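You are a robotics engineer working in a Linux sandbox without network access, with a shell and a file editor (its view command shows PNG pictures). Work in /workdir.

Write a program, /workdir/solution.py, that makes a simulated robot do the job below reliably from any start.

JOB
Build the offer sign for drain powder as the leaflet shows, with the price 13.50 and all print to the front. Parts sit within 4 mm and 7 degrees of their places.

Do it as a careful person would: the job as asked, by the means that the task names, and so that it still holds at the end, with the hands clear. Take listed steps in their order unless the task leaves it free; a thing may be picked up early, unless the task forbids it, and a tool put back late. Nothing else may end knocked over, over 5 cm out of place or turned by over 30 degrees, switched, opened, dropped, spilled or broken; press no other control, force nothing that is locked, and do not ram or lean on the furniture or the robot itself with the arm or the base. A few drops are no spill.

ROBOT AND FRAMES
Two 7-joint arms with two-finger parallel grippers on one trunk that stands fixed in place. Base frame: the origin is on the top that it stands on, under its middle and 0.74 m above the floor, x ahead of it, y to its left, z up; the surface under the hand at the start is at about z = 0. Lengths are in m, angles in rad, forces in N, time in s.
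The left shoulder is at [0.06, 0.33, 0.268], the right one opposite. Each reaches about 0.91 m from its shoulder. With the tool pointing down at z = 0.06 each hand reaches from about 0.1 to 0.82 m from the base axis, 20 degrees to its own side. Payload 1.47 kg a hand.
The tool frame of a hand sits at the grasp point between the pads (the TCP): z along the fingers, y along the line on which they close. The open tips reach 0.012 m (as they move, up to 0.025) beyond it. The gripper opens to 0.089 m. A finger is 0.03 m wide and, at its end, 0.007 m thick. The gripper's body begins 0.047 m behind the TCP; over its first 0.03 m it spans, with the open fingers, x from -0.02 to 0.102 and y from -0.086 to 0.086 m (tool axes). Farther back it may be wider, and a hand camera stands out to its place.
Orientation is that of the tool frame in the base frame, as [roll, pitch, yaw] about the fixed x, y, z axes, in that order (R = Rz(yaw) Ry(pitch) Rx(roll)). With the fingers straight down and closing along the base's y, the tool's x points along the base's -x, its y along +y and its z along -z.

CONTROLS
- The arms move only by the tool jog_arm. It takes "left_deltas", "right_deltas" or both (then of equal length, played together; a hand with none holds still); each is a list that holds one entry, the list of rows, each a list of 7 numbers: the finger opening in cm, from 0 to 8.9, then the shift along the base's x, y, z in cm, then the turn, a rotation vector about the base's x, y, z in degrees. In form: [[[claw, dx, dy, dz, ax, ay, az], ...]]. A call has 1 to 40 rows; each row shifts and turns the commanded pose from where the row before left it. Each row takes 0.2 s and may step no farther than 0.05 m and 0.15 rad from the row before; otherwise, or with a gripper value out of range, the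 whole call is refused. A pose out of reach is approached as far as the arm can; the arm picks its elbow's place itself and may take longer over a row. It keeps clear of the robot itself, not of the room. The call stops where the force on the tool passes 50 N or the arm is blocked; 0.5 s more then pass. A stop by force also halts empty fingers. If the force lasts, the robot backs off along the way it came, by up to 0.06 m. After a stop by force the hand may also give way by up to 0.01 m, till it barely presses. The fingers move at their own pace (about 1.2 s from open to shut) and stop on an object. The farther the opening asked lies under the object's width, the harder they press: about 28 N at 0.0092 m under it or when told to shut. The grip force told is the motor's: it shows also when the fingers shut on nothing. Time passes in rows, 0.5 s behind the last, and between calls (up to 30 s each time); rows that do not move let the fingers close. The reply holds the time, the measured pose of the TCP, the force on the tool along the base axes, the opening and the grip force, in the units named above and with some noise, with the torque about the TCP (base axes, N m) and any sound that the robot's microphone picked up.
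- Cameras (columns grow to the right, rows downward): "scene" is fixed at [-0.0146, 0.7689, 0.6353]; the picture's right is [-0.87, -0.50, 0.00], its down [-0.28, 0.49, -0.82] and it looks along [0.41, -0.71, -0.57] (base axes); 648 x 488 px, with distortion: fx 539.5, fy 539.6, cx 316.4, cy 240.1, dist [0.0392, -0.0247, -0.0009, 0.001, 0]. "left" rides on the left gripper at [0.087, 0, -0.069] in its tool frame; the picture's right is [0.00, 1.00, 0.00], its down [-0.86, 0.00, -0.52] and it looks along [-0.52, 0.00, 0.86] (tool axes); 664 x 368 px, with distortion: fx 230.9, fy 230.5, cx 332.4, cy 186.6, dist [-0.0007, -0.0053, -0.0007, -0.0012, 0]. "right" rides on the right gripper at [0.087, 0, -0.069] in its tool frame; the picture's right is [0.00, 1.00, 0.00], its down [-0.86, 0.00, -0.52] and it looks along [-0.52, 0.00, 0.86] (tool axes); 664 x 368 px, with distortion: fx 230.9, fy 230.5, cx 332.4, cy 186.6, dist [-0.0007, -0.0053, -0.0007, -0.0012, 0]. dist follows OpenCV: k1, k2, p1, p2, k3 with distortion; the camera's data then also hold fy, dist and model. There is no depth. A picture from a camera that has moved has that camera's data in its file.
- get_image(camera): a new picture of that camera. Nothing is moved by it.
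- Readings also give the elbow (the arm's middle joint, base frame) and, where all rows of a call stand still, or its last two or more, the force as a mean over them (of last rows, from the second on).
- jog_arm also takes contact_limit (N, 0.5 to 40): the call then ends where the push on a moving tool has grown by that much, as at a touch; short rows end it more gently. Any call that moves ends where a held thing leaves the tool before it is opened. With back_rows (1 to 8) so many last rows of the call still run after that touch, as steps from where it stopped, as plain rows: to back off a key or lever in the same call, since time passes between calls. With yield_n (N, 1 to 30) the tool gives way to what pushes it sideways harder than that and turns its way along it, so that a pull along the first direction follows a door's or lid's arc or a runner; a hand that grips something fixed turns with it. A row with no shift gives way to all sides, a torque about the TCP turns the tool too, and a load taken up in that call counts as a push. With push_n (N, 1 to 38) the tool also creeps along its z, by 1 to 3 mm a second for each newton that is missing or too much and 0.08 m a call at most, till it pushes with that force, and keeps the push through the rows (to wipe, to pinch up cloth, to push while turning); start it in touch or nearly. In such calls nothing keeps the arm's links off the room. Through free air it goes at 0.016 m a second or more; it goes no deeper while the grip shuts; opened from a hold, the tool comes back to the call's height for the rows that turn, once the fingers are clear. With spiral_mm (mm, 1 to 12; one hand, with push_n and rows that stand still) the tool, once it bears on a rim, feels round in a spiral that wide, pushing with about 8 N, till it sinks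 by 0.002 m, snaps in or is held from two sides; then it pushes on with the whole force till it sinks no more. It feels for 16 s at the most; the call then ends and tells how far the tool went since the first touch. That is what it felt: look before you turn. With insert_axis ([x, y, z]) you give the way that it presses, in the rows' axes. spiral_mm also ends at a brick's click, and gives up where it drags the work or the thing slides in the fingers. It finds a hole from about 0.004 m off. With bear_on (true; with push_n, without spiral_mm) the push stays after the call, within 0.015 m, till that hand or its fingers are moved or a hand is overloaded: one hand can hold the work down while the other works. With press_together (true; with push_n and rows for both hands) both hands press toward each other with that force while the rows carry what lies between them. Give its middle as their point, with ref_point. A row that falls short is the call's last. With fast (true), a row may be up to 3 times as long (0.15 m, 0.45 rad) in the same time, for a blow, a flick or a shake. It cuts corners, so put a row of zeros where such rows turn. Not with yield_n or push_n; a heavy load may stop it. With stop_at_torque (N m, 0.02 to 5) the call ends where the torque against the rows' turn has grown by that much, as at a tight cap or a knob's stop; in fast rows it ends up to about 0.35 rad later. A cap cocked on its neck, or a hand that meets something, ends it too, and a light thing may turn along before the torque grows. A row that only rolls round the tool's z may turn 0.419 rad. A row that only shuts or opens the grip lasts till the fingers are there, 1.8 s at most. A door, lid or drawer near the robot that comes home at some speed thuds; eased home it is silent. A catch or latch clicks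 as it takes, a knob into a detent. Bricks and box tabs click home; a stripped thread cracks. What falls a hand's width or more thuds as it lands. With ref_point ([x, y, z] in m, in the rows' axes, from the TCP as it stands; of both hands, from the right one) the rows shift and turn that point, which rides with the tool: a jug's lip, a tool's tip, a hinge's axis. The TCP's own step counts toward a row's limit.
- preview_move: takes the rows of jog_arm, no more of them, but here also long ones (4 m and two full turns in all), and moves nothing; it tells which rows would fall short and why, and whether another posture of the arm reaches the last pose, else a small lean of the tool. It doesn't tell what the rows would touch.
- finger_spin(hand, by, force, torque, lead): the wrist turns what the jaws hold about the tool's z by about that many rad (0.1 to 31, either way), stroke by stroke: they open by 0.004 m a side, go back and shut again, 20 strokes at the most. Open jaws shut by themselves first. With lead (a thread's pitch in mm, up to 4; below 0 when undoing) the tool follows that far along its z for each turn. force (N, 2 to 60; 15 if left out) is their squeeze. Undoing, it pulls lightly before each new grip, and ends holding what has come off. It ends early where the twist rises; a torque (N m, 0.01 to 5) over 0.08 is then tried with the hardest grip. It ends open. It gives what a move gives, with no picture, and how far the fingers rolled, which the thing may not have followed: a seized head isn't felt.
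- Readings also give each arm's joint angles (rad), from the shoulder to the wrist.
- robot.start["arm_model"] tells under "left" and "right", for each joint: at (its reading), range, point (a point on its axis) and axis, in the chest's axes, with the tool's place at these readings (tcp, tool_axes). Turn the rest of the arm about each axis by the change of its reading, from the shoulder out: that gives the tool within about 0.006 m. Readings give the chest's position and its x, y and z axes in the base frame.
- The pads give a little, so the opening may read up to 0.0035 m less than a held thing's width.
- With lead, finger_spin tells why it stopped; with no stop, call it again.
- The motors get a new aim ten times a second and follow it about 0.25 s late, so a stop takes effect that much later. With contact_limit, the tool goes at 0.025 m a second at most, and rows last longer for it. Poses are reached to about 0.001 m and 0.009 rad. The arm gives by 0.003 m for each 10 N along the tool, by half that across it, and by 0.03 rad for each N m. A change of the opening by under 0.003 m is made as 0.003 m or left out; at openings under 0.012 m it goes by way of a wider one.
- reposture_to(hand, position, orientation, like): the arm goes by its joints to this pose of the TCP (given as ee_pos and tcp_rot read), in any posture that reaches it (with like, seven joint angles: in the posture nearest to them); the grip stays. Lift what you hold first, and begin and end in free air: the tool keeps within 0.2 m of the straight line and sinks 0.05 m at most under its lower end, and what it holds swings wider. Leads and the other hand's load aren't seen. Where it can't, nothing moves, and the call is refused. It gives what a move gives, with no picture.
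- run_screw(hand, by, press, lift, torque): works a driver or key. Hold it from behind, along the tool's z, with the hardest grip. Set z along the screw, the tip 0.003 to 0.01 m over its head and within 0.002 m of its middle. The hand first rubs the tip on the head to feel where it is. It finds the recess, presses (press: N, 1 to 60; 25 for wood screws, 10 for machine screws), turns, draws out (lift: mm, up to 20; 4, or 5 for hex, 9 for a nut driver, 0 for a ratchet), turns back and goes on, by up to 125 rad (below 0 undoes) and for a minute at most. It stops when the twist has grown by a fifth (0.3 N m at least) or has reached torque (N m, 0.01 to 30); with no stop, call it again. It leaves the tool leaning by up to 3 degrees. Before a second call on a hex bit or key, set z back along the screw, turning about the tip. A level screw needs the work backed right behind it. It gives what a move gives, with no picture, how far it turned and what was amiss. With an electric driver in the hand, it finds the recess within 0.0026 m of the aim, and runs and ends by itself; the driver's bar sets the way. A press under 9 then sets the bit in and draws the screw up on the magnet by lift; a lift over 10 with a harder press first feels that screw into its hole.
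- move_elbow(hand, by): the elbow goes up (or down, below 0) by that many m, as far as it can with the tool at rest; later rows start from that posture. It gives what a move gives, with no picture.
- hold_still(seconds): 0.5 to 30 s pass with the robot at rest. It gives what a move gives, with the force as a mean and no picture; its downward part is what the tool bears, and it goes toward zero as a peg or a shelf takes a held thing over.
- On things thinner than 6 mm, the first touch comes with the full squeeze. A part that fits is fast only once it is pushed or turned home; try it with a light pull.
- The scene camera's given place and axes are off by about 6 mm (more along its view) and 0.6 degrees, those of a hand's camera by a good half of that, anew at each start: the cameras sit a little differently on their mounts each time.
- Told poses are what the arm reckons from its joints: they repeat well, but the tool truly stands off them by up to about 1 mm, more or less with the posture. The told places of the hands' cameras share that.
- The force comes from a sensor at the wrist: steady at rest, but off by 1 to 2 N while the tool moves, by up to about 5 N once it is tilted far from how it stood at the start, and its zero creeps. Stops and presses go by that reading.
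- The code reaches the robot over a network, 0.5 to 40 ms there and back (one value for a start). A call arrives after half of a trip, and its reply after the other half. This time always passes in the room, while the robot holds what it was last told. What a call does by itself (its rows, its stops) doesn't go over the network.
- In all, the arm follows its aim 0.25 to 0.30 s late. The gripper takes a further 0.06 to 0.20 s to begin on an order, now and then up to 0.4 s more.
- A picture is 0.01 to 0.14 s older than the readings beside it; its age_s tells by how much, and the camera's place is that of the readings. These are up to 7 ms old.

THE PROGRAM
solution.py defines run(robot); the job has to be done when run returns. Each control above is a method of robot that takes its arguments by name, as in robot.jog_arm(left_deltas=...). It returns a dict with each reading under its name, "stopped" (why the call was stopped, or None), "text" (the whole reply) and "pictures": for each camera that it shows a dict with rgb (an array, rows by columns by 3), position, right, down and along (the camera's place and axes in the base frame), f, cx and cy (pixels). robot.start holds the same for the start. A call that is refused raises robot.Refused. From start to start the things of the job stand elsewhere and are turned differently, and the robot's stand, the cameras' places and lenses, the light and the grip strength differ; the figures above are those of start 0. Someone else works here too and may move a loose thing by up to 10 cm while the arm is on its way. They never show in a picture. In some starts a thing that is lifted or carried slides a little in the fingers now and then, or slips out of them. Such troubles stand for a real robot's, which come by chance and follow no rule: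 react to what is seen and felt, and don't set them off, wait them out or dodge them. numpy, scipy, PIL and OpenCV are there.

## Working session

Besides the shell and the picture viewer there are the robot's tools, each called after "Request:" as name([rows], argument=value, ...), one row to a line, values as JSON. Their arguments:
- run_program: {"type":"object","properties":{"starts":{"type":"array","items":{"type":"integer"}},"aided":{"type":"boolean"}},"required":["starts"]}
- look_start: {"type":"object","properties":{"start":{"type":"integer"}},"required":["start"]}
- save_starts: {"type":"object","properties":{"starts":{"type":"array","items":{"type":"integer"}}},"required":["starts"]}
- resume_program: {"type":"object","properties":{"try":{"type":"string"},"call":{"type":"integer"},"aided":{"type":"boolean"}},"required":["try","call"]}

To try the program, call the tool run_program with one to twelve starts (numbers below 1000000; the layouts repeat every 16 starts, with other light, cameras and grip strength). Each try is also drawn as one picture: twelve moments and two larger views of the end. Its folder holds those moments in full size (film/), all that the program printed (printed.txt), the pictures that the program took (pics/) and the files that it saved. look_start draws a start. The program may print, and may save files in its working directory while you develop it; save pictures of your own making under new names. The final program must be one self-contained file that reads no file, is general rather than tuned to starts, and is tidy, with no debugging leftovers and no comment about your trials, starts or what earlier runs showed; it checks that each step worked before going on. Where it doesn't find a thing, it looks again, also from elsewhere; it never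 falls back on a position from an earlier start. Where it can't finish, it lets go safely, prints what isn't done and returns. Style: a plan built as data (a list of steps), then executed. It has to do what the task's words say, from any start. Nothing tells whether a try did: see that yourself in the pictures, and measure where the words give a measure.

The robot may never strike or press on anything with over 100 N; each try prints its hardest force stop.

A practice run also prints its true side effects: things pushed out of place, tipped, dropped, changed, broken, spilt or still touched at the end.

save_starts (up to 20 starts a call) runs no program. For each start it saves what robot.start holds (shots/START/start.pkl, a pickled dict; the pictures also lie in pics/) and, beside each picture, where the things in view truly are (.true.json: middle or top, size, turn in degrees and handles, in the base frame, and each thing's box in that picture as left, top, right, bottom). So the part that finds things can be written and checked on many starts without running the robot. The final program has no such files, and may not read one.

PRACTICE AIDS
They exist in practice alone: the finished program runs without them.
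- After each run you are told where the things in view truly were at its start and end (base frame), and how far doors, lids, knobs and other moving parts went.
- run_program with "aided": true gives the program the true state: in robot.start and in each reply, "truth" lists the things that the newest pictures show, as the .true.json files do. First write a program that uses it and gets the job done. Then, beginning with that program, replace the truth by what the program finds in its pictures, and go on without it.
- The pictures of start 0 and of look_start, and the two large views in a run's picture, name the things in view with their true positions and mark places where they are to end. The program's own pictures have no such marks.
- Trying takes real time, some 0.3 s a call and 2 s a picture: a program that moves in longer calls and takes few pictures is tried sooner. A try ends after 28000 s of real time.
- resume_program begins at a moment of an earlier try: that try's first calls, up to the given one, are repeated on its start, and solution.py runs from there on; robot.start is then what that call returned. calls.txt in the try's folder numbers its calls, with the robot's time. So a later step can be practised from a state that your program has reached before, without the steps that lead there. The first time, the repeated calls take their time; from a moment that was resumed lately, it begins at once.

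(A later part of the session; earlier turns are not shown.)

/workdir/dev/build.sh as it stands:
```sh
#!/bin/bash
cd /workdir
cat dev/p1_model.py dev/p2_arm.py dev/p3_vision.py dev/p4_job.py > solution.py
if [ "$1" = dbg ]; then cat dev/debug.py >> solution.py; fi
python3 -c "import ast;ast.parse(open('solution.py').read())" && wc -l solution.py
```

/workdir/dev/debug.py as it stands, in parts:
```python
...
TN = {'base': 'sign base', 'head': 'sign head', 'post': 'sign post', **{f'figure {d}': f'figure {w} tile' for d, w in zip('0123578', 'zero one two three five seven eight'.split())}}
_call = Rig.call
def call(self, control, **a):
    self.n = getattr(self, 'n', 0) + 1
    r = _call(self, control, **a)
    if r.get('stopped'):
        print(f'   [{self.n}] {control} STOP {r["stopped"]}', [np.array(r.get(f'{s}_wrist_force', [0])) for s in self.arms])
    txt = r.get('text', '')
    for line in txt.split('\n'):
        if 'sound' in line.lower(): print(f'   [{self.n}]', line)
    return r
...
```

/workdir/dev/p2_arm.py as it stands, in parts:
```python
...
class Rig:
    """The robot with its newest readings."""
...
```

View /workdir/runs/012_start0/film.png

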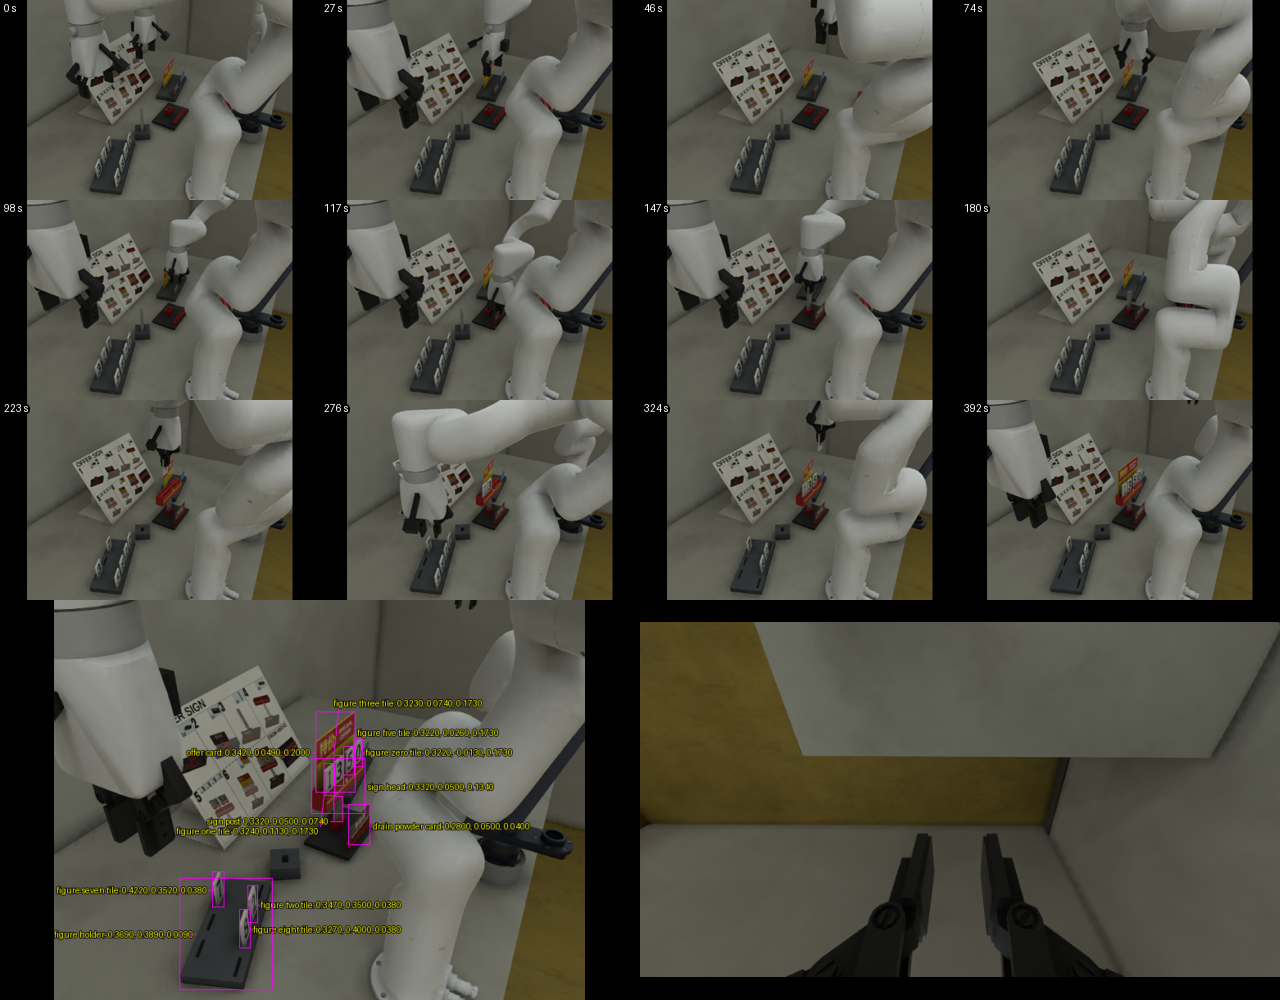

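```bash
cd /workdir && cat runs/012_start0/printed.txt | cut -c1-230; ls runs/012_start0 | head -80 | tr '\n' ' '
```

```text
   [10] search base 0.84 base err [ 1.8 -1.6  0. ] yaw -0.0 tilt 0
   [36] search base 0.85 base err [-0.9  2.2 -0. ] yaw -0.2 tilt 0
   [53] search head 0.88 head err [-0.   0.9 -0. ] yaw -0.2 tilt 0
   [53] search card holder 0.83 card holder err [ 0.1  1.5 -0. ] yaw 0.1 tilt 0
   [53] search figure holder 0.55 
   [53] search post holder 0.81 post holder err [-0.8  0.1 -0. ] yaw 0.3 tilt 0
   [59] follow True figure holder by [ 0.2  0.1 -1.3] 1.00 figure holder err [-2.3  0.4 -1.3] yaw 0.6 tilt 0 |
Done: find the parts.
   [59] hold drain powder card right shift 0.0 tool z [ 0.  0. -1.] x [-1.  0.  0.]
   [68] follow True card holder by [ 0.2 -1.3 -0.3] 1.00 card holder err [ 1.   0.5 -0.3] yaw 0.2 tilt 0 |
   [71] follow True card holder by [ 0.2 -0.1  0.3] 1.00 card holder err [ 1.2  0.4 -0.1] yaw 0.2 tilt 0 |
   [75] held drain powder card err [-0.4  0.2 -0.1] yaw 0.2 tilt 0 w 0.0027
   [82] held drain powder card err [ 0.4  0.8 -0.3] yaw 0.3 tilt 0 w 0.0027
   [82] follow True base by [ 0.8 -0.6  0.4] 0.99 base err [ 0.2 -0.1  0.4] yaw 0.1 tilt 0 |
   [85] held drain powder card err [ 0.3 -0.  -0.5] yaw 0.3 tilt 0 w 0.0027
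   [85] follow True base by [ 0.   0.  -0.7] 0.99 base err [ 0.2 -0.  -0.3] yaw 0.2 tilt 0 |
   [87] jog_arm STOP stopped in row 17 (right hand): the force on the tool changed by as much as was asked; the commanded pose now lies on the row's line, as far along as the tool got [array([-0.1,  0.2,  0.2]), array([-0.1,  0.2,
   [87] in [-0.3 -0.1  0.2] F [-0.1  0.2  0.2] t 117.0
   [90] follow True base by [ 0.1 -0.   0.3] 0.94 base err [ 0.2 -0.1 -0. ] yaw 0.2 tilt 0 |
Done: fit the drain powder card.
   [90] hold post right shift 0.0 tool z [ 0.  0. -1.] x [-1.  0.  0.]
   [97] follow True post holder by [ 2.2 -0.7  0.1] 0.98 post holder err [ 1.  -0.4  0.1] yaw 0.7 tilt 0 |
   [100] follow True post holder by [-0.1  0.  -0.2] 0.96 post holder err [ 0.9 -0.4 -0.1] yaw 0.6 tilt 0 |
   [104] held post err [ 0.7 -0.5 -0.1] yaw 0.4 tilt 0 w 0.0121
   [111] held post err [ 0.1 -1.   1.8] yaw 0.4 tilt 0 w 0.0121
   [111] follow True base by [0.2 0.1 0.8] 0.98 base err [0.5 0.  0.7] yaw 0.2 tilt 0 |
   [114] held post err [ 0.2 -1.2  1.8] yaw 0.4 tilt 0 w 0.0121
   [114] follow True base by [ 0.1 -0.2 -0.4] 0.97 base err [ 0.6 -0.1  0.3] yaw 0.2 tilt 0 |
   [116] jog_arm STOP stopped in row 9 (right hand): the force on the tool changed by as much as was asked; the commanded pose now lies on the row's line, as far along as the tool got [array([ 0.2, -0.4,  0. ]), array([ 0.1,  0.2,
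   [118] held post err [ 0.6 -0.8  2.3] yaw -0.1 tilt 0 w 0.0121
   [118] follow True base by [ 0.  -0.  -0.1] 0.96 base err [ 0.6 -0.2  0.2] yaw 0.3 tilt 0 |
   [120] jog_arm STOP stopped in row 8 (right hand): the force on the tool changed by as much as was asked; the commanded pose now lies on the row's line, as far along as the tool got [array([ 0.1, -0.3, -0.2]), array([ 0. ,  0.1,
   [122] held post err [ 0.4 -0.4  1.6] yaw 0.4 tilt 0 w 0.0121
   [122] follow True base by [-0.2  0.3  0.3] 0.98 base err [0.4 0.2 0.5] yaw 0.2 tilt 0 |
   [124] jog_arm STOP stopped in row 34 (right hand): the force on the tool changed by as much as was asked; the commanded pose now lies on the row's line, as far along as the tool got [array([ 0.2, -0.6, -0.1]), array([ 0.1,  0.3
   [124] in [ 0.9 -0.3  1.8] F [ 0.2 -0.6 -0.1] t 160.2
   [127] follow True base by [ 0.  -0.3 -0.3] 0.96 base err [ 0.4 -0.1  0.3] yaw 0.2 tilt 0 | 0.87 post err [0.1 0.4 0.2] yaw -0.6 tilt 0 |
Done: fit the post.
   [127] hold head left shift 0.0 tool z [ 0.  0. -1.] x [ 1. -0.  0.]
   [136] follow True head by [-0.9  1.3 -0.4] 1.00 head err [-0.6  1.5 -0.4] yaw -0.1 tilt 0 |
   [139] follow True head by [-0.   0.5 -0.3] 0.98 head err [-0.6  2.  -0.7] yaw -0.0 tilt 0 |
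   [143] held head err [-0.3  2.2 -0.7] yaw 0.0 tilt 0 w 0.0339
   [150] held head err [-0.7  2.   1.6] yaw 0.6 tilt 0 w 0.0339
   [150] follow True base by [-2.1  1.5 -0.5] 0.95 base err [-1.7  1.4 -0.2] yaw 0.1 tilt 0 | 0.93 post err [-2.2  1.1 -0.4] yaw -0.5 tilt 0 |
   [154] jog_arm STOP stopped in row 26 (left hand): the force on the tool changed by as much as was asked; the commanded pose now lies on the row's line, as far along as the tool got [array([ 0.2,  0.1, -0.4]), array([0.2, 0.6, 0
   [154] in [0.2 0.7 2.1] F [0.2 0.6 0.5] t 199.4
   [157] follow True base by [ 0.5 -0.8  0.4] 0.97 base err [-1.1  0.6  0.2] yaw 0.2 tilt 0 | 0.00 post err [-1.2  0.3 -0.2] yaw -0.5 tilt 0 | 0.98 head err [-1.  -0.1 -0.3] yaw 0.6 tilt 0 |
Done: fit the head.
   [157] hold figure 1 left shift 0.0 tool z [ 0.  0. -1.] x [-1.  0.  0.]
   [164] follow True figure holder by [ 0.6 -1.3  0.9] 0.93 figure holder err [-1.7 -0.9 -0.4] yaw 0.7 tilt 0 |
   [167] follow True figure holder by [ 0.3  0.9 -0.1] 0.87 figure holder err [-1.4 -0.  -0.5] yaw 0.7 tilt 0 |
   [171] held figure 1 err [-1.2 -0.5 -0.5] yaw -0.1 tilt 0 w 0.0047
   [178] held figure 1 err [-0.6  0.5 -1.3] yaw 0.5 tilt 0 w 0.0047
   [178] follow True base by [-0.2  1.   0.3] 0.93 base err [-1.4  1.6  0.5] yaw 0.3 tilt 0 | 0.00 post err [-1.3  1.3  0.2] yaw -0.4 tilt 0 | 0.98 head err [-1.   1.   0.1] yaw 0.5 tilt 0 |
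   [181] held figure 1 err [-0.5  0.8 -0.4] yaw 0.5 tilt 0 w 0.0047
   [181] follow True base by [0.2 0.1 0. ] 0.96 base err [-1.2  1.7  0.5] yaw 0.2 tilt 0 | 0.00 post err [-0.9  1.3  0.2] yaw -0.4 tilt 0 | 0.96 head err [-0.5  0.8  0.3] yaw 0.7 tilt 0 |
   [183] in [ 0.2  0.2 -0.9] F [ 0.3  0.3 -0.2] t 233.3
   [186] follow True base by [-0.4  0.  -0.2] 0.95 base err [-1.6  1.7  0.3] yaw 0.2 tilt 0 | 0.00 post err [-1.3  1.4 -0.1] yaw -0.3 tilt 0 | 0.99 head err [-0.9  1.  -0.1] yaw -0.2 tilt 0 |
Done: fit the figure 1.
   [186] hold figure 3 left shift 0.0 tool z [ 0.  0. -1.] x [-1.  0.  0.]
   [193] follow True figure holder by [-0.8 -0.1  0.5] 0.83 figure holder err [-1.3 -0.2 -0. ] yaw -0.0 tilt 0 |
   [196] follow True figure holder by [ 0.9  0.4 -0.3] 0.87 figure holder err [-0.4  0.3 -0.4] yaw -0.2 tilt 0 |
   [200] held figure 3 err [-1.4  0.5 -0.4] yaw -0.0 tilt 0 w 0.0047
   [207] held figure 3 err [-1.1  0.8  3. ] yaw -0.3 tilt 0 w 0.0047
   [207] follow True base by [ 0.  -0.6  0.1] 0.94 base err [-1.6  1.1  0.4] yaw 0.2 tilt 0 | 0.00 post err [-1.4  0.8  0.1] yaw -0.3 tilt 0 | 1.00 head err [-1.   0.5  0.1] yaw -0.3 tilt 0 |
   [210] held figure 3 err [-0.8  0.7  2.7] yaw -0.3 tilt 0 w 0.0047
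   [210] follow True base by [ 0.2 -0.2 -0.2] 0.96 base err [-1.4  0.9  0.1] yaw 0.2 tilt 0 | 0.00 post err [-1.1  0.9 -0.1] yaw -0.3 tilt 0 | 0.99 head err [-0.7  0.9 -0. ] yaw -0.2 tilt 0 |
   [212] jog_arm STOP stopped in row 20 (left hand): the force on the tool changed by as much as was asked; the commanded pose now lies on the row's line, as far along as the tool got [array([ 0.2,  0.2, -0.1]), array([-0.1,  0.4,
   [212] in [0.3 0.3 2.6] F [-0.1  0.4  1. ] t 266.5
   [215] follow True base by [-0.1  0.1  0.2] 0.96 base err [-1.6  1.   0.3] yaw 0.2 tilt 0 | 0.00 post err [-1.3  1.   0.2] yaw -0.1 tilt 0 | 1.00 head err [-1.   0.9  0.2] yaw 0.2 tilt 1 |
Done: fit the figure 3.
   [215] hold figure 5 left shift 0.0 tool z [ 0.  0. -1.] x [-1.  0.  0.]
   [222] follow True figure holder by [-1.  -0.5  0.1] 0.98 figure holder err [-1.4 -0.2 -0.3] yaw -0.1 tilt 0 |
   [225] follow True figure holder by [ 0.6  0.1 -0.4] 1.00 figure holder err [-0.8 -0.1 -0.7] yaw -0.1 tilt 0 |
   [229] held figure 5 err [-0.8 -0.1 -0.8] yaw -0.2 tilt 0 w 0.0047
   [236] held figure 5 err [-0.3  0.8 -1.4] yaw 0.1 tilt 0 w 0.0047
   [236] follow True base by [-0.2 -0.  -0.2] 0.97 base err [-1.8  1.   0.2] yaw 0.2 tilt 0 | 0.00 post err [-1.6  1.   0. ] yaw -0.1 tilt 0 | 1.00 head err [-1.2  1.   0.2] yaw 0.1 tilt 1 |
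   [239] held figure 5 err [ 0.1  0.4 -1. ] yaw 0.1 tilt 0 w 0.0047
   [239] follow True base by [0.1 0.5 0.1] 0.96 base err [-1.6  1.5  0.3] yaw 0.3 tilt 0 | 0.00 post err [-1.5  1.8  0.2] yaw -0.1 tilt 0 | 0.99 head err [-1.2  2.   0.4] yaw 0.2 tilt 1 |
   [241] in [-0.6 -0.2 -1. ] F [-0.2  0.1 -0.1] t 299.8
   [244] follow True base by [-0.1  0.   0.1] 0.98 base err [-1.7  1.5  0.5] yaw 0.2 tilt 0 | 0.00 post err [-1.6  1.3  0.3] yaw -0.2 tilt 0 | 0.94 head err [-1.4  1.1  0.4] yaw -0.1 tilt 0 |
Done: fit the figure 5.
   [244] hold figure 0 left shift 0.0 tool z [ 0.  0. -1.] x [-1.  0.  0.]
   [251] follow True figure holder by [-1.9  0.2  0.6] 0.97 figure holder err [-2.6  0.1 -0.1] yaw -0.0 tilt 0 |
   [254] follow True figure holder by [ 1.  -0.4 -0.7] 1.00 figure holder err [-1.7 -0.3 -0.8] yaw 0.1 tilt 0 |
   [258] held figure 0 err [-1.1 -0.6 -0.8] yaw 0.2 tilt 0 w 0.0047
   [265] held figure 0 err [-0.6  0.7 -0.7] yaw 0.2 tilt 1 w 0.0047
   [265] follow True base by [-0.  -0.2 -0.2] 0.99 base err [-1.7  1.3  0.3] yaw 0.2 tilt 0 | 0.00 post err [-1.6  1.3  0.2] yaw -0.2 tilt 0 | 1.00 head err [-1.4  1.3  0.3] yaw -0.0 tilt 0 |
   [268] held figure 0 err [-0.5  0.2 -1. ] yaw 0.2 tilt 1 w 0.0047
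   [268] follow True base by [ 0.1 -0.3 -0.2] 0.97 base err [-1.6  1.   0.1] yaw 0.2 tilt 0 | 0.00 post err [-1.6  1.   0. ] yaw -0.3 tilt 0 | 0.98 head err [-1.4  1.   0.2] yaw -0.1 tilt 0 |
   [270] in [ 0.3 -0.3 -0.8] F [ 0.3  0.5 -0.6] t 333.9
   [273] follow True base by [0.1 0.5 0.1] 0.99 base err [-1.6  1.5  0.2] yaw 0.2 tilt 0 | 0.00 post err [-1.5  1.6  0.2] yaw -0.5 tilt 0 | 0.91 head err [-1.4  1.6  0.3] yaw 0.4 tilt 0 |
Done: fit the figure 0.
   [273] hold offer card right shift 0.0 tool z [ 0.  0. -1.] x [-1.  0.  0.]
   [282] follow True card holder by [-0.5 -0.4 -0.2] 0.96 card holder err [ 0.7  0.  -0.3] yaw 0.2 tilt 0 |
   [285] follow True card holder by [-0.1  0.5 -0.3] 0.94 card holder err [ 0.6  0.5 -0.6] yaw 0.2 tilt 0 |
   [289] held offer card err [-0.1  0.1 -1.1] yaw 0.3 tilt 0 w 0.0031
   [296] held offer card err [ 0.1  1.1 -1.4] yaw -0.4 tilt 0 w 0.0027
   [296] follow True base by [ 1.8 -1.1 -0.1] 0.94 base err [0.2 0.4 0.1] yaw 0.1 tilt 0 | 0.00 post err [ 0.1  0.2 -0.1] yaw -0.7 tilt 0 | 0.96 head err [ 0.1 -0.1 -0. ] yaw 0.1 tilt 0 |
   [299] held offer card err [ 0.1  0.6 -0.6] yaw 0.1 tilt 1 w 0.0027
   [299] follow True base by [ 0.1 -0.3  0.4] 1.00 base err [0.3 0.  0.4] yaw 0.2 tilt 0 | 0.00 post err [0.2 0.  0.2] yaw -0.6 tilt 0 | 1.00 head err [ 0.3 -0.2  0.3] yaw 0.1 tilt 0 |
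   [301] in [-0.1  0.1 -0.7] F [-0.6  0.2  0.2] t 373.5
   [304] follow True base by [ 0.1  0.2 -0. ] 0.96 base err [0.4 0.2 0.4] yaw 0.1 tilt 0 | 0.00 post err [0.3 0.1 0.2] yaw -0.7 tilt 0 | 0.95 head err [ 0.3 -0.2  0.2] yaw 0.2 tilt 0 |
Done: fit the offer card.
   [312] follow True base by [-2.4  1.2 -0.9] 1.00 base err [-2.   1.4 -0.5] yaw 0.6 tilt 0 | 0.91 post err [-1.7  1.4 -0.8] yaw -0.1 tilt 0 | 0.97 head err [-1.4  1.3 -0.9] yaw 0.7 tilt 0 |
Done: check the sign.
calls.txt film film.png pics printed.txt s007.pkl s010.pkl s015.pkl s021.pkl s027.pkl s033.pkl s036.pkl s041.pkl s047.pkl s053.pkl s059.pkl s068.pkl s071.pkl s075.pkl s082.pkl s085.pkl s090.pkl s097.pkl s100.pkl s104.pkl s111.pkl s114.pkl s118.pkl s122.pkl s127.pkl s136.pkl s139.pkl s143.pkl s150.pkl s157.pkl s164.pkl s167.pkl s171.pkl s178.pkl s181.pkl s186.pkl s193.pkl s196.pkl s200.pkl s207.pkl s210.pkl s215.pkl s222.pkl s225.pkl s229.pkl s236.pkl s239.pkl s244.pkl s251.pkl s254.pkl s258.pkl s265.pkl s268.pkl s273.pkl s282.pkl s285.pkl s289.pkl s296.pkl s299.pkl s304.pkl s312.pkl solution.py 
```

```bash
cd /workdir && python3 - <<'E'
s=open('dev/debug.py').read()
s=s.replace("_call = Rig.call","""import builtins
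_print = builtins.print
def log(*a):
    with open('log.txt', 'a') as f: _print(*a, file=f)
def print(*a):
    log(*a)
    t = ' '.join(map(str, a))
    if not t.startswith(('   [', 'Done')): _print(t[:200])
_call = Rig.call""",1)
s=s.replace("""STOP {r["stopped"]}', [np.array(r.get(f'{s}_wrist_force', [0])) for s in self.arms])""","""STOP {r["stopped"][:75]}', *[np.array(r.get(f'{s}_wrist_force', [0])) for s in self.arms])""")
open('dev/debug.py','w').write(s)
E
dev/build.sh dbg
```

```text
1234 solution.py
```

Request:
run_program(starts=[1,2,3,4,5,6,7,8], aided=true)

```text
start 1: the program ran to its end; ended at 122 s after 95 calls; force stops 0; side effects: none; picture: runs/013_start1/film.png
truly, at the start (base frame, m): sign post middle [0.176, 0.213, 0.066], turned -99.0 degrees; figure one tile middle [0.362, 0.418, 0.038], turned -120.0 degrees; figure three tile middle [0.388, 0.465, 0.038], turned -120.0 degrees; figure five tile middle [0.341, 0.523, 0.038], turned -120.0 degrees; figure zero tile middle [0.261, 0.382, 0.038], turned -120.0 degrees; offer card middle [0.417, -0.239, 0.067], turned -107.0 degrees; drain powder card middle [0.375, -0.133, 0.036], turned -107.0 degrees; figure seven tile middle [0.335, 0.371, 0.038], turned -120.0 degrees; figure two tile middle [0.288, 0.429, 0.038], turned -120.0 degrees; figure eight tile middle [0.314, 0.476, 0.038], turned -120.0 degrees; figure holder middle [0.331, 0.435, 0.009], turned -120.0 degrees; sign base middle [0.32, 0.1, 0.021], turned -90.0 degrees; leaflet middle [0.656, 0.105, 0.133], turned -96.0 degrees; post holder middle [0.176, 0.213, 0.015], turned -99.0 degrees; card holder middle [0.392, -0.2, 0.011], turned -107.0 degrees; floor cleaner card middle [0.341, -0.248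, 0.036], turned -107.0 degrees
truly, at the end (base frame, m): sign post middle [0.176, 0.213, 0.066], turned -99.0 degrees; sign head middle [0.131, -0.147, 0.02], turned 108.0 degrees; figure one tile middle [0.362, 0.418, 0.038], turned -120.0 degrees; figure three tile middle [0.388, 0.465, 0.038], turned -120.0 degrees; figure five tile middle [0.341, 0.523, 0.038], turned -120.0 degrees; figure zero tile middle [0.261, 0.382, 0.038], turned -120.0 degrees; offer card middle [0.417, -0.239, 0.067], turned -107.0 degrees; drain powder card middle [0.28, 0.1, 0.04], turned -90.0 degrees; figure eight tile middle [0.314, 0.476, 0.038], turned -120.0 degrees; figure two tile middle [0.288, 0.429, 0.038], turned -120.0 degrees; figure seven tile middle [0.335, 0.371, 0.038], turned -120.0 degrees; figure holder middle [0.331, 0.435, 0.009], turned -120.0 degrees
the right arm finds no way: it found no way there; nothing moved; trying again
the right arm finds no way: it found no way there; nothing moved; trying again
the right arm finds no way: it found no way there; nothing moved; trying again
the right arm finds no way: it found no way there; nothing moved; trying again
Stopped, as it failed four times. Not done: fit the post, fit the head, fit the figure 1, fit the figure 3, fit the figure 5, fit the figure 0, fit the offer card, check the sign.

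start 2: the program ran to its end; ended at 188 s after 136 calls; force stops 0; side effects: none; picture: runs/013_start2/film.png
truly, at the start (base frame, m): sign post middle [0.094, -0.077, 0.066], turned -120.0 degrees; sign head middle [0.092, -0.155, 0.02], turned 2.0 degrees; figure one tile middle [0.427, 0.136, 0.038], turned -86.0 degrees; figure three tile middle [0.423, 0.19, 0.038], turned -86.0 degrees; figure five tile middle [0.352, 0.212, 0.038], turned -86.0 degrees; figure zero tile middle [0.363, 0.051, 0.038], turned -86.0 degrees; offer card middle [0.338, -0.411, 0.067], turned -92.0 degrees; drain powder card middle [0.271, -0.319, 0.036], turned -92.0 degrees; leaflet middle [0.605, -0.1, 0.133], turned -100.0 degrees; figure two tile middle [0.359, 0.105, 0.038], turned -86.0 degrees; figure seven tile middle [0.431, 0.083, 0.038], turned -86.0 degrees; figure eight tile middle [0.355, 0.159, 0.038], turned -86.0 degrees; figure holder middle [0.392, 0.134, 0.009], turned -86.0 degrees; card holder middle [0.304, -0.38, 0.011], turned -92.0 degrees; sign base middle [0.27, -0.1, 0.021], turned -90.0 degrees; floor cleaner card middle [0.268, -0.439, 0.036], turned -92.0 degrees
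truly, at the end (base frame, m): sign post middle [0.282, -0.1, 0.074], turned 90.0 degrees; sign head middle [0.092, -0.155, 0.02], turned 2.0 degrees; figure one tile middle [0.427, 0.136, 0.038], turned -86.0 degrees; figure five tile middle [0.352, 0.212, 0.038], turned -86.0 degrees; offer card middle [0.338, -0.411, 0.067], turned -91.0 degrees; drain powder card middle [0.23, -0.1, 0.04], turned -90.0 degrees; floor cleaner card middle [0.267, -0.439, 0.036], turned -91.0 degrees; card holder middle [0.304, -0.38, 0.011], turned -91.0 degrees
the left arm does not reach there; trying again
the left arm does not reach there; trying again
the left arm does not reach there; trying again
the left arm does not reach there; trying again
Stopped, as it failed four times. Not done: fit the head, fit the figure 1, fit the figure 3, fit the figure 5, fit the figure 0, fit the offer card, check the sign.

start 3: the program ran to its end; ended at 173 s after 123 calls; force stops 0; side effects: none; picture: runs/013_start3/film.png
truly, at the start (base frame, m): sign post middle [0.19, 0.001, 0.066], turned -103.0 degrees; sign head middle [0.083, -0.14, 0.02], turned 59.0 degrees; figure one tile middle [0.471, 0.224, 0.038], turned -83.0 degrees; figure three tile middle [0.464, 0.278, 0.038], turned -83.0 degrees; figure five tile middle [0.391, 0.296, 0.038], turned -83.0 degrees; figure zero tile middle [0.412, 0.135, 0.038], turned -83.0 degrees; offer card middle [0.404, -0.41, 0.067], turned -76.0 degrees; drain powder card middle [0.315, -0.34, 0.036], turned -76.0 degrees; figure two tile middle [0.405, 0.188, 0.038], turned -83.0 degrees; figure seven tile middle [0.478, 0.171, 0.038], turned -83.0 degrees; figure eight tile middle [0.398, 0.242,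 0.038], turned -83.0 degrees; sign base middle [0.32, -0.1, 0.021], turned -90.0 degrees; figure holder middle [0.436, 0.22, 0.009], turned -83.0 degrees; leaflet middle [0.633, -0.156, 0.133], turned -97.0 degrees; post holder middle [0.19, 0.001, 0.015], turned -103.0 degrees; card holder middle [0.363, -0.39, 0.011], turned -76.0 degrees
truly, at the end (base frame, m): sign post middle [0.332, -0.1, 0.074], turned 90.0 degrees; sign head middle [0.083, -0.14, 0.02], turned 59.0 degrees; figure one tile middle [0.471, 0.224, 0.038], turned -83.0 degrees; figure three tile middle [0.464, 0.278, 0.038], turned -83.0 degrees; figure five tile middle [0.391, 0.296, 0.038], turned -83.0 degrees; figure zero tile middle [0.412, 0.135, 0.038], turned -83.0 degrees; offer card middle [0.404, -0.41, 0.067], turned -76.0 degrees; drain powder card middle [0.28, -0.1, 0.04], turned -90.0 degrees; floor cleaner card middle [0.344, -0.456, 0.036], turned -76.0 degrees; card holder middle [0.363, -0.39, 0.011], turned -76.0 degrees
the left arm does not reach there; trying again
the left arm does not reach there; trying again
the left arm does not reach there; trying again
the left arm does not reach there; trying again
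Stopped, as it failed four times. Not done: fit the head, fit the figure 1, fit the figure 3, fit the figure 5, fit the figure 0, fit the offer card, check the sign.

start 4: the program crashed; ended at 148 s after 121 calls; force stops 0; side effects: none; picture: runs/013_start4/film.png
truly, at the start (base frame, m): sign post middle [0.198, 0.133, 0.066], turned -128.0 degrees; sign head middle [0.135, -0.16, 0.02], turned 100.0 degrees; figure one tile middle [0.438, 0.345, 0.038], turned -94.0 degrees; figure three tile middle [0.441, 0.399, 0.038], turned -94.0 degrees; figure five tile middle [0.373, 0.431, 0.038], turned -94.0 degrees; figure zero tile middle [0.362, 0.27, 0.038], turned -94.0 degrees; offer card middle [0.431, -0.22, 0.067], turned -104.0 degrees; drain powder card middle [0.385, -0.116, 0.036], turned -104.0 degrees; figure eight tile middle [0.37, 0.377, 0.038], turned -94.0 degrees; figure two tile middle [0.366, 0.323, 0.038], turned -94.0 degrees; leaflet middle [0.634, 0.123, 0.133], turned -93.0 degrees; figure holder middle [0.403, 0.348, 0.009], turned -94.0 degrees; figure seven tile middle [0.434, 0.291, 0.038], turned -94.0 degrees; sign base middle [0.32, 0.1, 0.021], turned -90.0 degrees; card holder middle [0.404, -0.182, 0.011], turned -104.0 degrees; floor cleaner card middle [0.356, -0.232, 0.036], turned -104.0 degrees
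truly, at the end (base frame, m): sign post middle [0.198, 0.133, 0.066], turned -128.0 degrees; sign head middle [0.135, -0.16, 0.02], turned 100.0 degrees; figure one tile middle [0.438, 0.345, 0.038], turned -94.0 degrees; figure three tile middle [0.441, 0.399, 0.038], turned -94.0 degrees; figure five tile middle [0.373, 0.431, 0.038], turned -94.0 degrees; figure zero tile middle [0.362, 0.27, 0.038], turned -94.0 degrees; offer card middle [0.431, -0.22, 0.067], turned -104.0 degrees; drain powder card middle [0.382, -0.558, 0.024], turned 132.0 degrees; figure eight tile middle [0.37, 0.377, 0.038], turned -94.0 degrees; floor cleaner card middle [0.356, -0.232, 0.036], turned -104.0 degrees; figure two tile middle [0.366, 0.323, 0.038], turned -94.0 degrees
the right hand fell short; trying again
the right hand fell short; trying again
the right hand fell short; trying again
the right hand fell short; trying again
Stopped, as it failed four times. Not done: fit the drain powder card, fit the post, fit the head, fit the figure 1, fit the figure 3, fit the figure 5, fit the figure 0, fit the offer card, check the
Traceback (most recent call last):
  File "solution.py", line 1172, in run
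    job.finish()
    ~~~~~~~~~~^^
  File "solution.py", line 1149, in finish
    self.park(arm)
    ~~~~~~~~~^^^^^
  File "solution.py", line 969, in park
    self.cross(arm, goal)
    ~~~~~~~~~~^^^^^^^^^^^
  File "solution.py", line 964, in cross
    arm.travel(goal, max(self.clear_height(pose, *load) for pose in (arm.pose, goal)) + 0.07)
    ~~~~~~~~~~^^^^^^^^^^^^^^^^^^^^^^^^^^^^^^^^^^^^^^^^^^^^^^^^^^^^^^^^^^^^^^^^^^^^^^^^^^^^^^^
  File "solution.py", line 440, in travel
    self.swing(pose, posture)
    ~~~~~~~~~~^^^^^^^^^^^^^^^
  File "solution.py", line 419, in swing
    raise Trouble(f"the {self.side} arm did not arrive: {reply['stopped']}")
<run_path>.Trouble: the right arm did not arrive: stopped (right hand): the held thing left the tool; the commanded pose is now the measured one

start 5: the program ran to its end; ended at 408 s after 317 calls; force stops 0; side effects: none; picture: runs/013_start5/film.png
truly, at the start (base frame, m): sign post middle [0.205, -0.056, 0.066], turned -94.0 degrees; sign head middle [0.216, -0.392, 0.02], turned -142.0 degrees; figure one tile middle [0.449, 0.063, 0.038], turned -107.0 degrees; figure three tile middle [0.465, 0.115, 0.038], turned -107.0 degrees; figure five tile middle [0.406, 0.161, 0.038], turned -107.0 degrees; figure zero tile middle [0.358, 0.007, 0.038], turned -107.0 degrees; offer card middle [0.434, -0.486, 0.067], turned -103.0 degrees; drain powder card middle [0.387, -0.383, 0.036], turned -103.0 degrees; figure seven tile middle [0.433, 0.012, 0.038], turned -107.0 degrees; figure two tile middle [0.374, 0.058, 0.038], turned -107.0 degrees; figure eight tile middle [0.39, 0.11, 0.038], turned -107.0 degrees; figure holder middle [0.415, 0.074, 0.009], turned -107.0 degrees; leaflet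 middle [0.631, -0.161, 0.133], turned -87.0 degrees; floor cleaner card middle [0.359, -0.499, 0.036], turned -103.0 degrees; card holder middle [0.407, -0.449, 0.011], turned -103.0 degrees; sign base middle [0.32, -0.15, 0.021], turned -90.0 degrees
truly, at the end (base frame, m): sign post middle [0.332, -0.15, 0.074], turned 90.0 degrees; sign head middle [0.332, -0.15, 0.134], turned -91.0 degrees; figure one tile middle [0.324, -0.087, 0.173], turned -91.0 degrees; figure three tile middle [0.323, -0.126, 0.173], turned -91.0 degrees; figure five tile middle [0.323, -0.174, 0.173], turned -91.0 degrees; figure zero tile middle [0.322, -0.213, 0.173], turned -91.0 degrees; offer card middle [0.344, -0.151, 0.2], turned -91.0 degrees; drain powder card middle [0.281, -0.15, 0.04], turned -90.0 degrees; floor cleaner card middle [0.359, -0.499, 0.036], turned -103.0 degrees; card holder middle [0.407, -0.449, 0.011], turned -103.0 degrees

start 6: the program ran to its end; ended at 127 s after 99 calls; force stops 0; side effects: none; picture: runs/013_start6/film.png
truly, at the start (base frame, m): sign post middle [0.192, 0.199, 0.066], turned -99.0 degrees; sign head middle [0.121, -0.222, 0.02], turned 176.0 degrees; figure one tile middle [0.368, 0.354, 0.038], turned -85.0 degrees; figure three tile middle [0.363, 0.408, 0.038], turned -85.0 degrees; figure five tile middle [0.29, 0.428, 0.038], turned -85.0 degrees; figure zero tile middle [0.306, 0.267, 0.038], turned -85.0 degrees; offer card middle [0.387, -0.244, 0.067], turned -97.0 degrees; drain powder card middle [0.329, -0.146, 0.036], turned -97.0 degrees; leaflet middle [0.553, 0.093, 0.133], turned -94.0 degrees; figure eight tile middle [0.296, 0.374, 0.038], turned -85.0 degrees; sign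 base middle [0.27, 0.05, 0.021], turned -90.0 degrees; figure holder middle [0.333, 0.351, 0.009], turned -85.0 degrees; figure two tile middle [0.301, 0.321, 0.038], turned -85.0 degrees; figure seven tile middle [0.373, 0.3, 0.038], turned -85.0 degrees; post holder middle [0.192, 0.199, 0.015], turned -99.0 degrees; card holder middle [0.356, -0.21, 0.011], turned -97.0 degrees
truly, at the end (base frame, m): sign post middle [0.192, 0.199, 0.066], turned -99.0 degrees; sign head middle [0.121, -0.222, 0.02], turned 176.0 degrees; figure one tile middle [0.368, 0.354, 0.038], turned -85.0 degrees; figure three tile middle [0.363, 0.408, 0.038], turned -85.0 degrees; figure five tile middle [0.29, 0.428, 0.038], turned -85.0 degrees; figure zero tile middle [0.306, 0.267, 0.038], turned -85.0 degrees; offer card middle [0.387, -0.244, 0.067], turned -97.0 degrees; drain powder card middle [0.229, 0.05, 0.04], turned -90.0 degrees; figure eight tile middle [0.296, 0.374, 0.038], turned -85.0 degrees; figure two tile middle [0.301, 0.321, 0.038], turned -85.0 degrees
the right arm finds no way: it found no way there; nothing moved; trying again
the right arm finds no way: it found no way there; nothing moved; trying again
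the right arm finds no way: it found no way there; nothing moved; trying again
the right arm finds no way: it found no way there; nothing moved; trying again
Stopped, as it failed four times. Not done: fit the post, fit the head, fit the figure 1, fit the figure 3, fit the figure 5, fit the figure 0, fit the offer card, check the sign.

start 7: the program ran to its end; ended at 183 s after 131 calls; force stops 0; side effects: none; picture: runs/013_start7/film.png
truly, at the start (base frame, m): sign post middle [0.224, 0.104, 0.066], turned -102.0 degrees; sign head middle [0.035, -0.148, 0.02], turned 52.0 degrees; figure one tile middle [0.402, 0.175, 0.038], turned -108.0 degrees; figure three tile middle [0.419, 0.226, 0.038], turned -108.0 degrees; figure five tile middle [0.361, 0.274, 0.038], turned -108.0 degrees; figure zero tile middle [0.311, 0.119, 0.038], turned -108.0 degrees; offer card middle [0.329, -0.341, 0.067], turned -103.0 degrees; drain powder card middle [0.28, -0.237, 0.036], turned -103.0 degrees; figure two tile middle [0.327, 0.171, 0.038], turned -108.0 degrees; figure eight tile middle [0.344, 0.222, 0.038], turned -108.0 degrees; figure seven tile middle [0.386, 0.124, 0.038], turned -108.0 degrees; leaflet middle [0.61, -0.041, 0.133], turned -94.0 degrees; sign base middle [0.27, -0.05, 0.021], turned -90.0 degrees; figure holder middle [0.369, 0.186, 0.009], turned -108.0 degrees; post holder middle [0.224, 0.104, 0.015], turned -102.0 degrees; card holder middle [0.301, -0.304, 0.011], turned -103.0 degrees
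truly, at the end (base frame, m): sign post middle [0.282, -0.05, 0.074], turned 90.0 degrees; sign head middle [0.035, -0.148, 0.02], turned 52.0 degrees; figure one tile middle [0.402, 0.175, 0.038], turned -108.0 degrees; figure three tile middle [0.419, 0.226, 0.038], turned -108.0 degrees; figure five tile middle [0.361, 0.274, 0.038], turned -108.0 degrees; figure zero tile middle [0.311, 0.119, 0.038], turned -108.0 degrees; offer card middle [0.329, -0.341, 0.067], turned -103.0 degrees; drain powder card middle [0.23, -0.05, 0.04], turned -90.0 degrees; floor cleaner card middle [0.254, -0.355, 0.036], turned -103.0 degrees
the left arm does not reach there; trying again
the left arm does not reach there; trying again
the left arm does not reach there; trying again
the left arm does not reach there; trying again
Stopped, as it failed four times. Not done: fit the head, fit the figure 1, fit the figure 3, fit the figure 5, fit the figure 0, fit the offer card, check the sign.

start 8: the program ran to its end; ended at 127 s after 95 calls; force stops 0; side effects: none; picture: runs/013_start8/film.png
truly, at the start (base frame, m): sign post middle [0.188, 0.201, 0.066], turned -97.0 degrees; sign head middle [0.083, -0.141, 0.02], turned 11.0 degrees; figure one tile middle [0.366, 0.261, 0.038], turned -88.0 degrees; figure three tile middle [0.364, 0.315, 0.038], turned -88.0 degrees; figure five tile middle [0.293, 0.339, 0.038], turned -88.0 degrees; figure zero tile middle [0.299, 0.177, 0.038], turned -88.0 degrees; offer card middle [0.335, -0.263, 0.067], turned -106.0 degrees; drain powder card middle [0.292, -0.157, 0.036], turned -106.0 degrees; leaflet middle [0.51, 0.058, 0.133], turned -91.0 degrees; figure eight tile middle [0.295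, 0.285, 0.038], turned -88.0 degrees; figure seven tile middle [0.368, 0.207, 0.038], turned -88.0 degrees; figure two tile middle [0.297, 0.231, 0.038], turned -88.0 degrees; figure holder middle [0.331, 0.26, 0.009], turned -88.0 degrees; card holder middle [0.309, -0.225, 0.011], turned -106.0 degrees; sign base middle [0.22, 0.05, 0.021], turned -90.0 degrees; post holder middle [0.188, 0.201, 0.015], turned -97.0 degrees
truly, at the end (base frame, m): sign post middle [0.188, 0.201, 0.066], turned -97.0 degrees; sign head middle [0.083, -0.141, 0.02], turned 11.0 degrees; figure one tile middle [0.366, 0.261, 0.038], turned -88.0 degrees; figure three tile middle [0.364, 0.315, 0.038], turned -88.0 degrees; figure five tile middle [0.293, 0.339, 0.038], turned -88.0 degrees; figure zero tile middle [0.299, 0.177, 0.038], turned -88.0 degrees; offer card middle [0.335, -0.263, 0.067], turned -106.0 degrees; drain powder card middle [0.18, 0.05, 0.04], turned -90.0 degrees
the right arm finds no way: it found no way there; nothing moved; trying again
the right arm finds no way: it found no way there; nothing moved; trying again
the right arm finds no way: it found no way there; nothing moved; trying again
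the right arm finds no way: it found no way there; nothing moved; trying again
Stopped, as it failed four times. Not done: fit the post, fit the head, fit the figure 1, fit the figure 3, fit the figure 5, fit the figure 0, fit the offer card, check the sign.
```

```bash
cd /workdir; for s in 1 2 3 6 7 8; do echo "== $s"; grep -E "hold |STOP| in |trying" runs/013_start$s/log.txt | cut -c1-170 | uniq | head -12; done; echo; echo == 4; sed -n '/Done: find/,$p' runs/013_start4/log.txt | cut -c1-200; grep -h "search" runs/013_start*/log.txt | awk '{print $0}' | cut -c1-60 | awk '{for(i=1;i<=NF;i++) if ($i ~ /^0\.[0-9][0-9]$/) {print $3, $i; break}}' | sort | uniq -c | awk '{printf "%s:%s ", $2,$3}'
```

```text
== 1
   [59] hold drain powder card left shift 0.0 tool z [ 0.  0. -1.] x [-1.  0.  0.]
   [85] jog_arm STOP stopped in row 17 (left hand): the force on the tool changed by as much as  [0.1 0.1 0. ] [-0.2  0.5  1.1]
   [85] in [-0.3 -0.1 -0. ] F [-0.2  0.5  1.1] t 113.4
   [88] hold post right shift 0.0 tool z [ 0.  0. -1.] x [-1.  0.  0.]
the right arm finds no way: it found no way there; nothing moved; trying again
   [92] hold post right shift 0.0 tool z [ 0.  0. -1.] x [-1.  0.  0.]
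the right arm finds no way: it found no way there; nothing moved; trying again
   [93] hold post right shift 0.0 tool z [ 0.  0. -1.] x [-1.  0.  0.]
the right arm finds no way: it found no way there; nothing moved; trying again
   [94] hold post right shift 0.0 tool z [ 0.  0. -1.] x [-1.  0.  0.]
the right arm finds no way: it found no way there; nothing moved; trying again
== 2
   [59] hold drain powder card left shift -0.012 tool z [ 0.  0. -1.] x [ 1. -0.  0.]
   [85] jog_arm STOP stopped in row 10 (left hand): the force on the tool changed by as much as  [ 0.2 -0.3  0. ] [ 0.3 -0.1 -0.2]
   [89] jog_arm STOP stopped in row 11 (left hand): the force on the tool changed by as much as  [ 0.5 -0.3 -0.1] [ 0.4 -0.4  0.6]
   [93] jog_arm STOP stopped in row 8 (left hand): the force on the tool changed by as much as w [ 0.4 -0.2  0. ] [ 0.3 -0.2  0. ]
   [97] jog_arm STOP stopped in row 11 (left hand): the force on the tool changed by as much as  [ 0.5 -0.2 -0.1] [ 2.4 -2.1 -1.1]
   [101] in [-0.5  0.6 -0.2] F [ 0.3 -0.6  1.4] t 136.7
   [104] hold post left shift 0.0 tool z [ 0.  0. -1.] x [ 1. -0.  0.]
   [130] in [-0.3  0.7 -0.4] F [0.3 0.1 2.2] t 178.2
   [133] hold head left shift -0.03 tool z [ 0.  0. -1.] x [-1.  0.  0.]
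the left arm does not reach there; trying again
   [133] hold head left shift -0.03 tool z [ 0.  0. -1.] x [-1.  0.  0.]
the left arm does not reach there; trying again
== 3
   [58] hold drain powder card right shift 0.0 tool z [ 0.  0. -1.] x [-1.  0.  0.]
   [86] jog_arm STOP stopped in row 17 (right hand): the force on the tool changed by as much as [ 0.  -0.1  0.7] [0.2 0.  0.1]
   [86] in [-0.1 -0.4 -0.4] F [ 0.  -0.1  0.7] t 120.5
   [89] hold post left shift 0.0 tool z [ 0.  0. -1.] x [-1.  0.  0.]
   [117] in [-0.1 -0.3 -0.7] F [-0.3  0.4  2.6] t 164.3
   [120] hold head left shift 0.0 tool z [ 0.  0. -1.] x [ 1. -0.  0.]
the left arm does not reach there; trying again
   [120] hold head left shift 0.0 tool z [ 0.  0. -1.] x [ 1. -0.  0.]
the left arm does not reach there; trying again
   [120] hold head left shift 0.0 tool z [ 0.  0. -1.] x [ 1. -0.  0.]
the left arm does not reach there; trying again
   [120] hold head left shift 0.0 tool z [ 0.  0. -1.] x [ 1. -0.  0.]
== 6
   [59] hold drain powder card left shift 0.0 tool z [ 0.  0. -1.] x [-1.  0.  0.]
   [85] jog_arm STOP stopped in row 9 (left hand): the force on the tool changed by as much as w [ 0.2 -0.4  0.4] [-0.3  0.   0.2]
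   [89] jog_arm STOP stopped in row 17 (left hand): the force on the tool changed by as much as  [ 0.2 -0.1  0.4] [-0.1  0.   0. ]
   [89] in [-0.4  0.  -0.2] F [-0.1  0.   0. ] t 117.9
   [92] hold post right shift 0.0 tool z [ 0.  0. -1.] x [ 1. -0.  0.]
the right arm finds no way: it found no way there; nothing moved; trying again
   [96] hold post right shift 0.0 tool z [ 0.  0. -1.] x [ 1. -0.  0.]
the right arm finds no way: it found no way there; nothing moved; trying again
   [97] hold post right shift 0.0 tool z [ 0.  0. -1.] x [ 1. -0.  0.]
the right arm finds no way: it found no way there; nothing moved; trying again
   [98] hold post right shift 0.0 tool z [ 0.  0. -1.] x [ 1. -0.  0.]
the right arm finds no way: it found no way there; nothing moved; trying again
== 7
   [58] hold drain powder card left shift 0.0 tool z [ 0.  0. -1.] x [-1.  0.  0.]
   [84] jog_arm STOP stopped in row 10 (left hand): the force on the tool changed by as much as  [ 0.7  0.4 -0.3] [-0.2 -0.5  0. ]
   [88] jog_arm STOP stopped in row 9 (left hand): the force on the tool changed by as much as w [ 0.9  0.4 -0.3] [-0.5  0.2  0.3]
   [92] jog_arm STOP stopped in row 8 (left hand): the force on the tool changed by as much as w [ 0.9  0.1 -0.4] [0.1 0.  0.7]
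   [96] jog_arm STOP stopped in row 17 (left hand): the force on the tool changed by as much as  [ 0.5  0.3 -0.4] [-0.1 -2.1 -0.6]
   [96] in [-1.  -0.4  0.6] F [-0.1 -2.1 -0.6] t 131.9
   [99] hold post left shift 0.0 tool z [ 0.  0. -1.] x [-1.  0.  0.]
   [125] in [ 0.3 -0.4 -0.5] F [-0.4 -0.4  0.4] t 173.7
   [128] hold head left shift 0.0 tool z [ 0.  0. -1.] x [-1.  0.  0.]
the left arm does not reach there; trying again
   [128] hold head left shift 0.0 tool z [ 0.  0. -1.] x [-1.  0.  0.]
the left arm does not reach there; trying again
== 8
   [59] hold drain powder card left shift 0.0 tool z [ 0.  0. -1.] x [-1.  0.  0.]
   [85] jog_arm STOP stopped in row 17 (left hand): the force on the tool changed by as much as  [0.1 0.2 0.3] [ 0.3 -0.2  0.5]
   [85] in [ 0.1  0.4 -0.5] F [ 0.3 -0.2  0.5] t 117.5
   [88] hold post right shift 0.0 tool z [ 0.  0. -1.] x [ 1. -0.  0.]
the right arm finds no way: it found no way there; nothing moved; trying again
   [92] hold post right shift 0.0 tool z [ 0.  0. -1.] x [ 1. -0.  0.]
the right arm finds no way: it found no way there; nothing moved; trying again
   [93] hold post right shift 0.0 tool z [ 0.  0. -1.] x [ 1. -0.  0.]
the right arm finds no way: it found no way there; nothing moved; trying again
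   [94] hold post right shift 0.0 tool z [ 0.  0. -1.] x [ 1. -0.  0.]
the right arm finds no way: it found no way there; nothing moved; trying again

== 4
Done: find the parts.
   [58] hold drain powder card right shift 0.0 tool z [ 0.  0. -1.] x [ 1. -0.  0.]
   [67] follow True card holder by [ 0.1 -1.  -0. ] 0.99 card holder err [ 0.4 -2.  -0. ] yaw 0.3 tilt 0 |
   [70] follow True card holder by [-0.1  0.4 -0.1] 1.00 card holder err [ 0.3 -1.6 -0.1] yaw 0.3 tilt 0 |
   [74] held drain powder card err [-0.5 -0.9 -0.1] yaw 0.2 tilt 0 w 0.0026
   [81] held drain powder card err [ 0.4 -1.9 21. ] yaw -0.0 tilt 0 w 0.0026
   [81] follow True base by [ 0.2 -0.8  0.3] 0.99 base err [ 0.2 -1.7  0.3] yaw -0.1 tilt 0 |
   [84] held drain powder card err [-0.4 -2.1 21. ] yaw -0.0 tilt 0 w 0.0026
   [84] follow True base by [-0.6  0.2  0. ] 0.96 base err [-0.5 -1.5  0.3] yaw 0.0 tilt 0 |
the right hand fell short; trying again
   [92] held drain powder card err [ 0.5 -2.4 21.1] yaw -0.0 tilt 1 w 0.0026
   [92] follow True base by [ 0.3 -0.7  0.3] 0.99 base err [-0.1 -2.2  0.6] yaw 0.1 tilt 0 |
   [95] held drain powder card err [ 0.1 -1.5 21.2] yaw -0.0 tilt 0 w 0.0026
   [95] follow True base by [-0.4  0.7 -0.4] 0.96 base err [-0.5 -1.6  0.2] yaw 0.1 tilt 0 |
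the right hand fell short; trying again
   [103] held drain powder card err [-0.6 -1.5 20.3] yaw -0.0 tilt 0 w 0.0026
   [103] follow True base by [ 0.4 -0.7  0.2] 0.99 base err [-0.1 -2.2  0.5] yaw 0.0 tilt 0 |
   [106] held drain powder card err [-0.7 -2.4 20. ] yaw -0.0 tilt 1 w 0.0026
   [106] follow True base by [-0.2  0.6 -0.2] 0.96 base err [-0.4 -1.7  0.2] yaw 0.0 tilt 0 |
the right hand fell short; trying again
   [114] held drain powder card err [-0.2 -2.6 20.2] yaw -0.0 tilt 0 w 0.0026
   [114] follow True base by [ 0.4 -0.6  0.3] 0.99 base err [-0.  -2.2  0.5] yaw 0.1 tilt 0 |
   [117] held drain powder card err [-0.1 -1.7 20.4] yaw -0.0 tilt 0 w 0.0026
   [117] follow True base by [-0.5  0.5 -0.1] 0.99 base err [-0.6 -1.7  0.4] yaw 0.1 tilt 0 |
the right hand fell short; trying again
Stopped, as it failed four times. Not done: fit the drain powder card, fit the post, fit the head, fit the figure 1, fit the figure 3, fit the figure 5, fit the figure 0, fit the offer card, check the
   [121] reposture_to STOP stopped (right hand): the held thing left the tool; the commanded pose is n [-1.3 -1.2  0.8] [-0.6  0.  -0.2]
base:0.71 base:0.74 base:0.75 base:0.76 base:0.78 base:0.80 base:0.81 base:0.82 base:0.83 base:0.85 base:0.87 base:0.88 base:0.90 card:0.80 card:0.81 card:0.83 card:0.84 card:0.86 card:0.87 figure:0.70 figure:0.79 figure:0.80 figure:0.84 figure:0.85 head:0.68 head:0.69 head:0.73 head:0.75 head:0.80 head:0.81 head:0.83 head:0.94 post:0.68 post:0.75 post:0.76 post:0.81 post:0.82 post:0.83 post:0.86 
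```

```bash
cd /workdir && cut -c1-330 runs/013_start1/calls.txt | tail -12; echo; cut -c1-330 runs/013_start4/calls.txt | sed -n 72,100p
```

```text
80 105.4 s get_image
81 106.4 s jog_arm
82 108.0 s jog_arm
83 108.0 s get_image
84 109.0 s jog_arm
85 113.4 s jog_arm
86 114.6 s jog_arm
87 115.8 s jog_arm
88 115.8 s get_image
89 117.7 s jog_arm
90 120.3 s reposture_to
91 121.0 s jog_arm

72 98.2 s jog_arm
73 99.6 s jog_arm
74 99.6 s get_image
75 101.8 s jog_arm
76 103.6 s jog_arm
77 104.9 s reposture_to
78 105.6 s jog_arm
79 106.6 s reposture_to
80 107.3 s jog_arm
81 107.4 s get_image
82 108.4 s jog_arm
83 109.9 s jog_arm
84 110.0 s get_image
85 110.9 s jog_arm
86 111.9 s jog_arm
87 113.9 s jog_arm
88 114.7 s reposture_to
89 115.4 s jog_arm
90 116.4 s reposture_to
91 117.2 s jog_arm
92 117.2 s get_image
93 118.2 s jog_arm
94 119.7 s jog_arm
95 119.7 s get_image
96 120.7 s jog_arm
97 121.7 s jog_arm
98 123.7 s jog_arm
99 124.5 s reposture_to
100 125.2 s jog_arm
```

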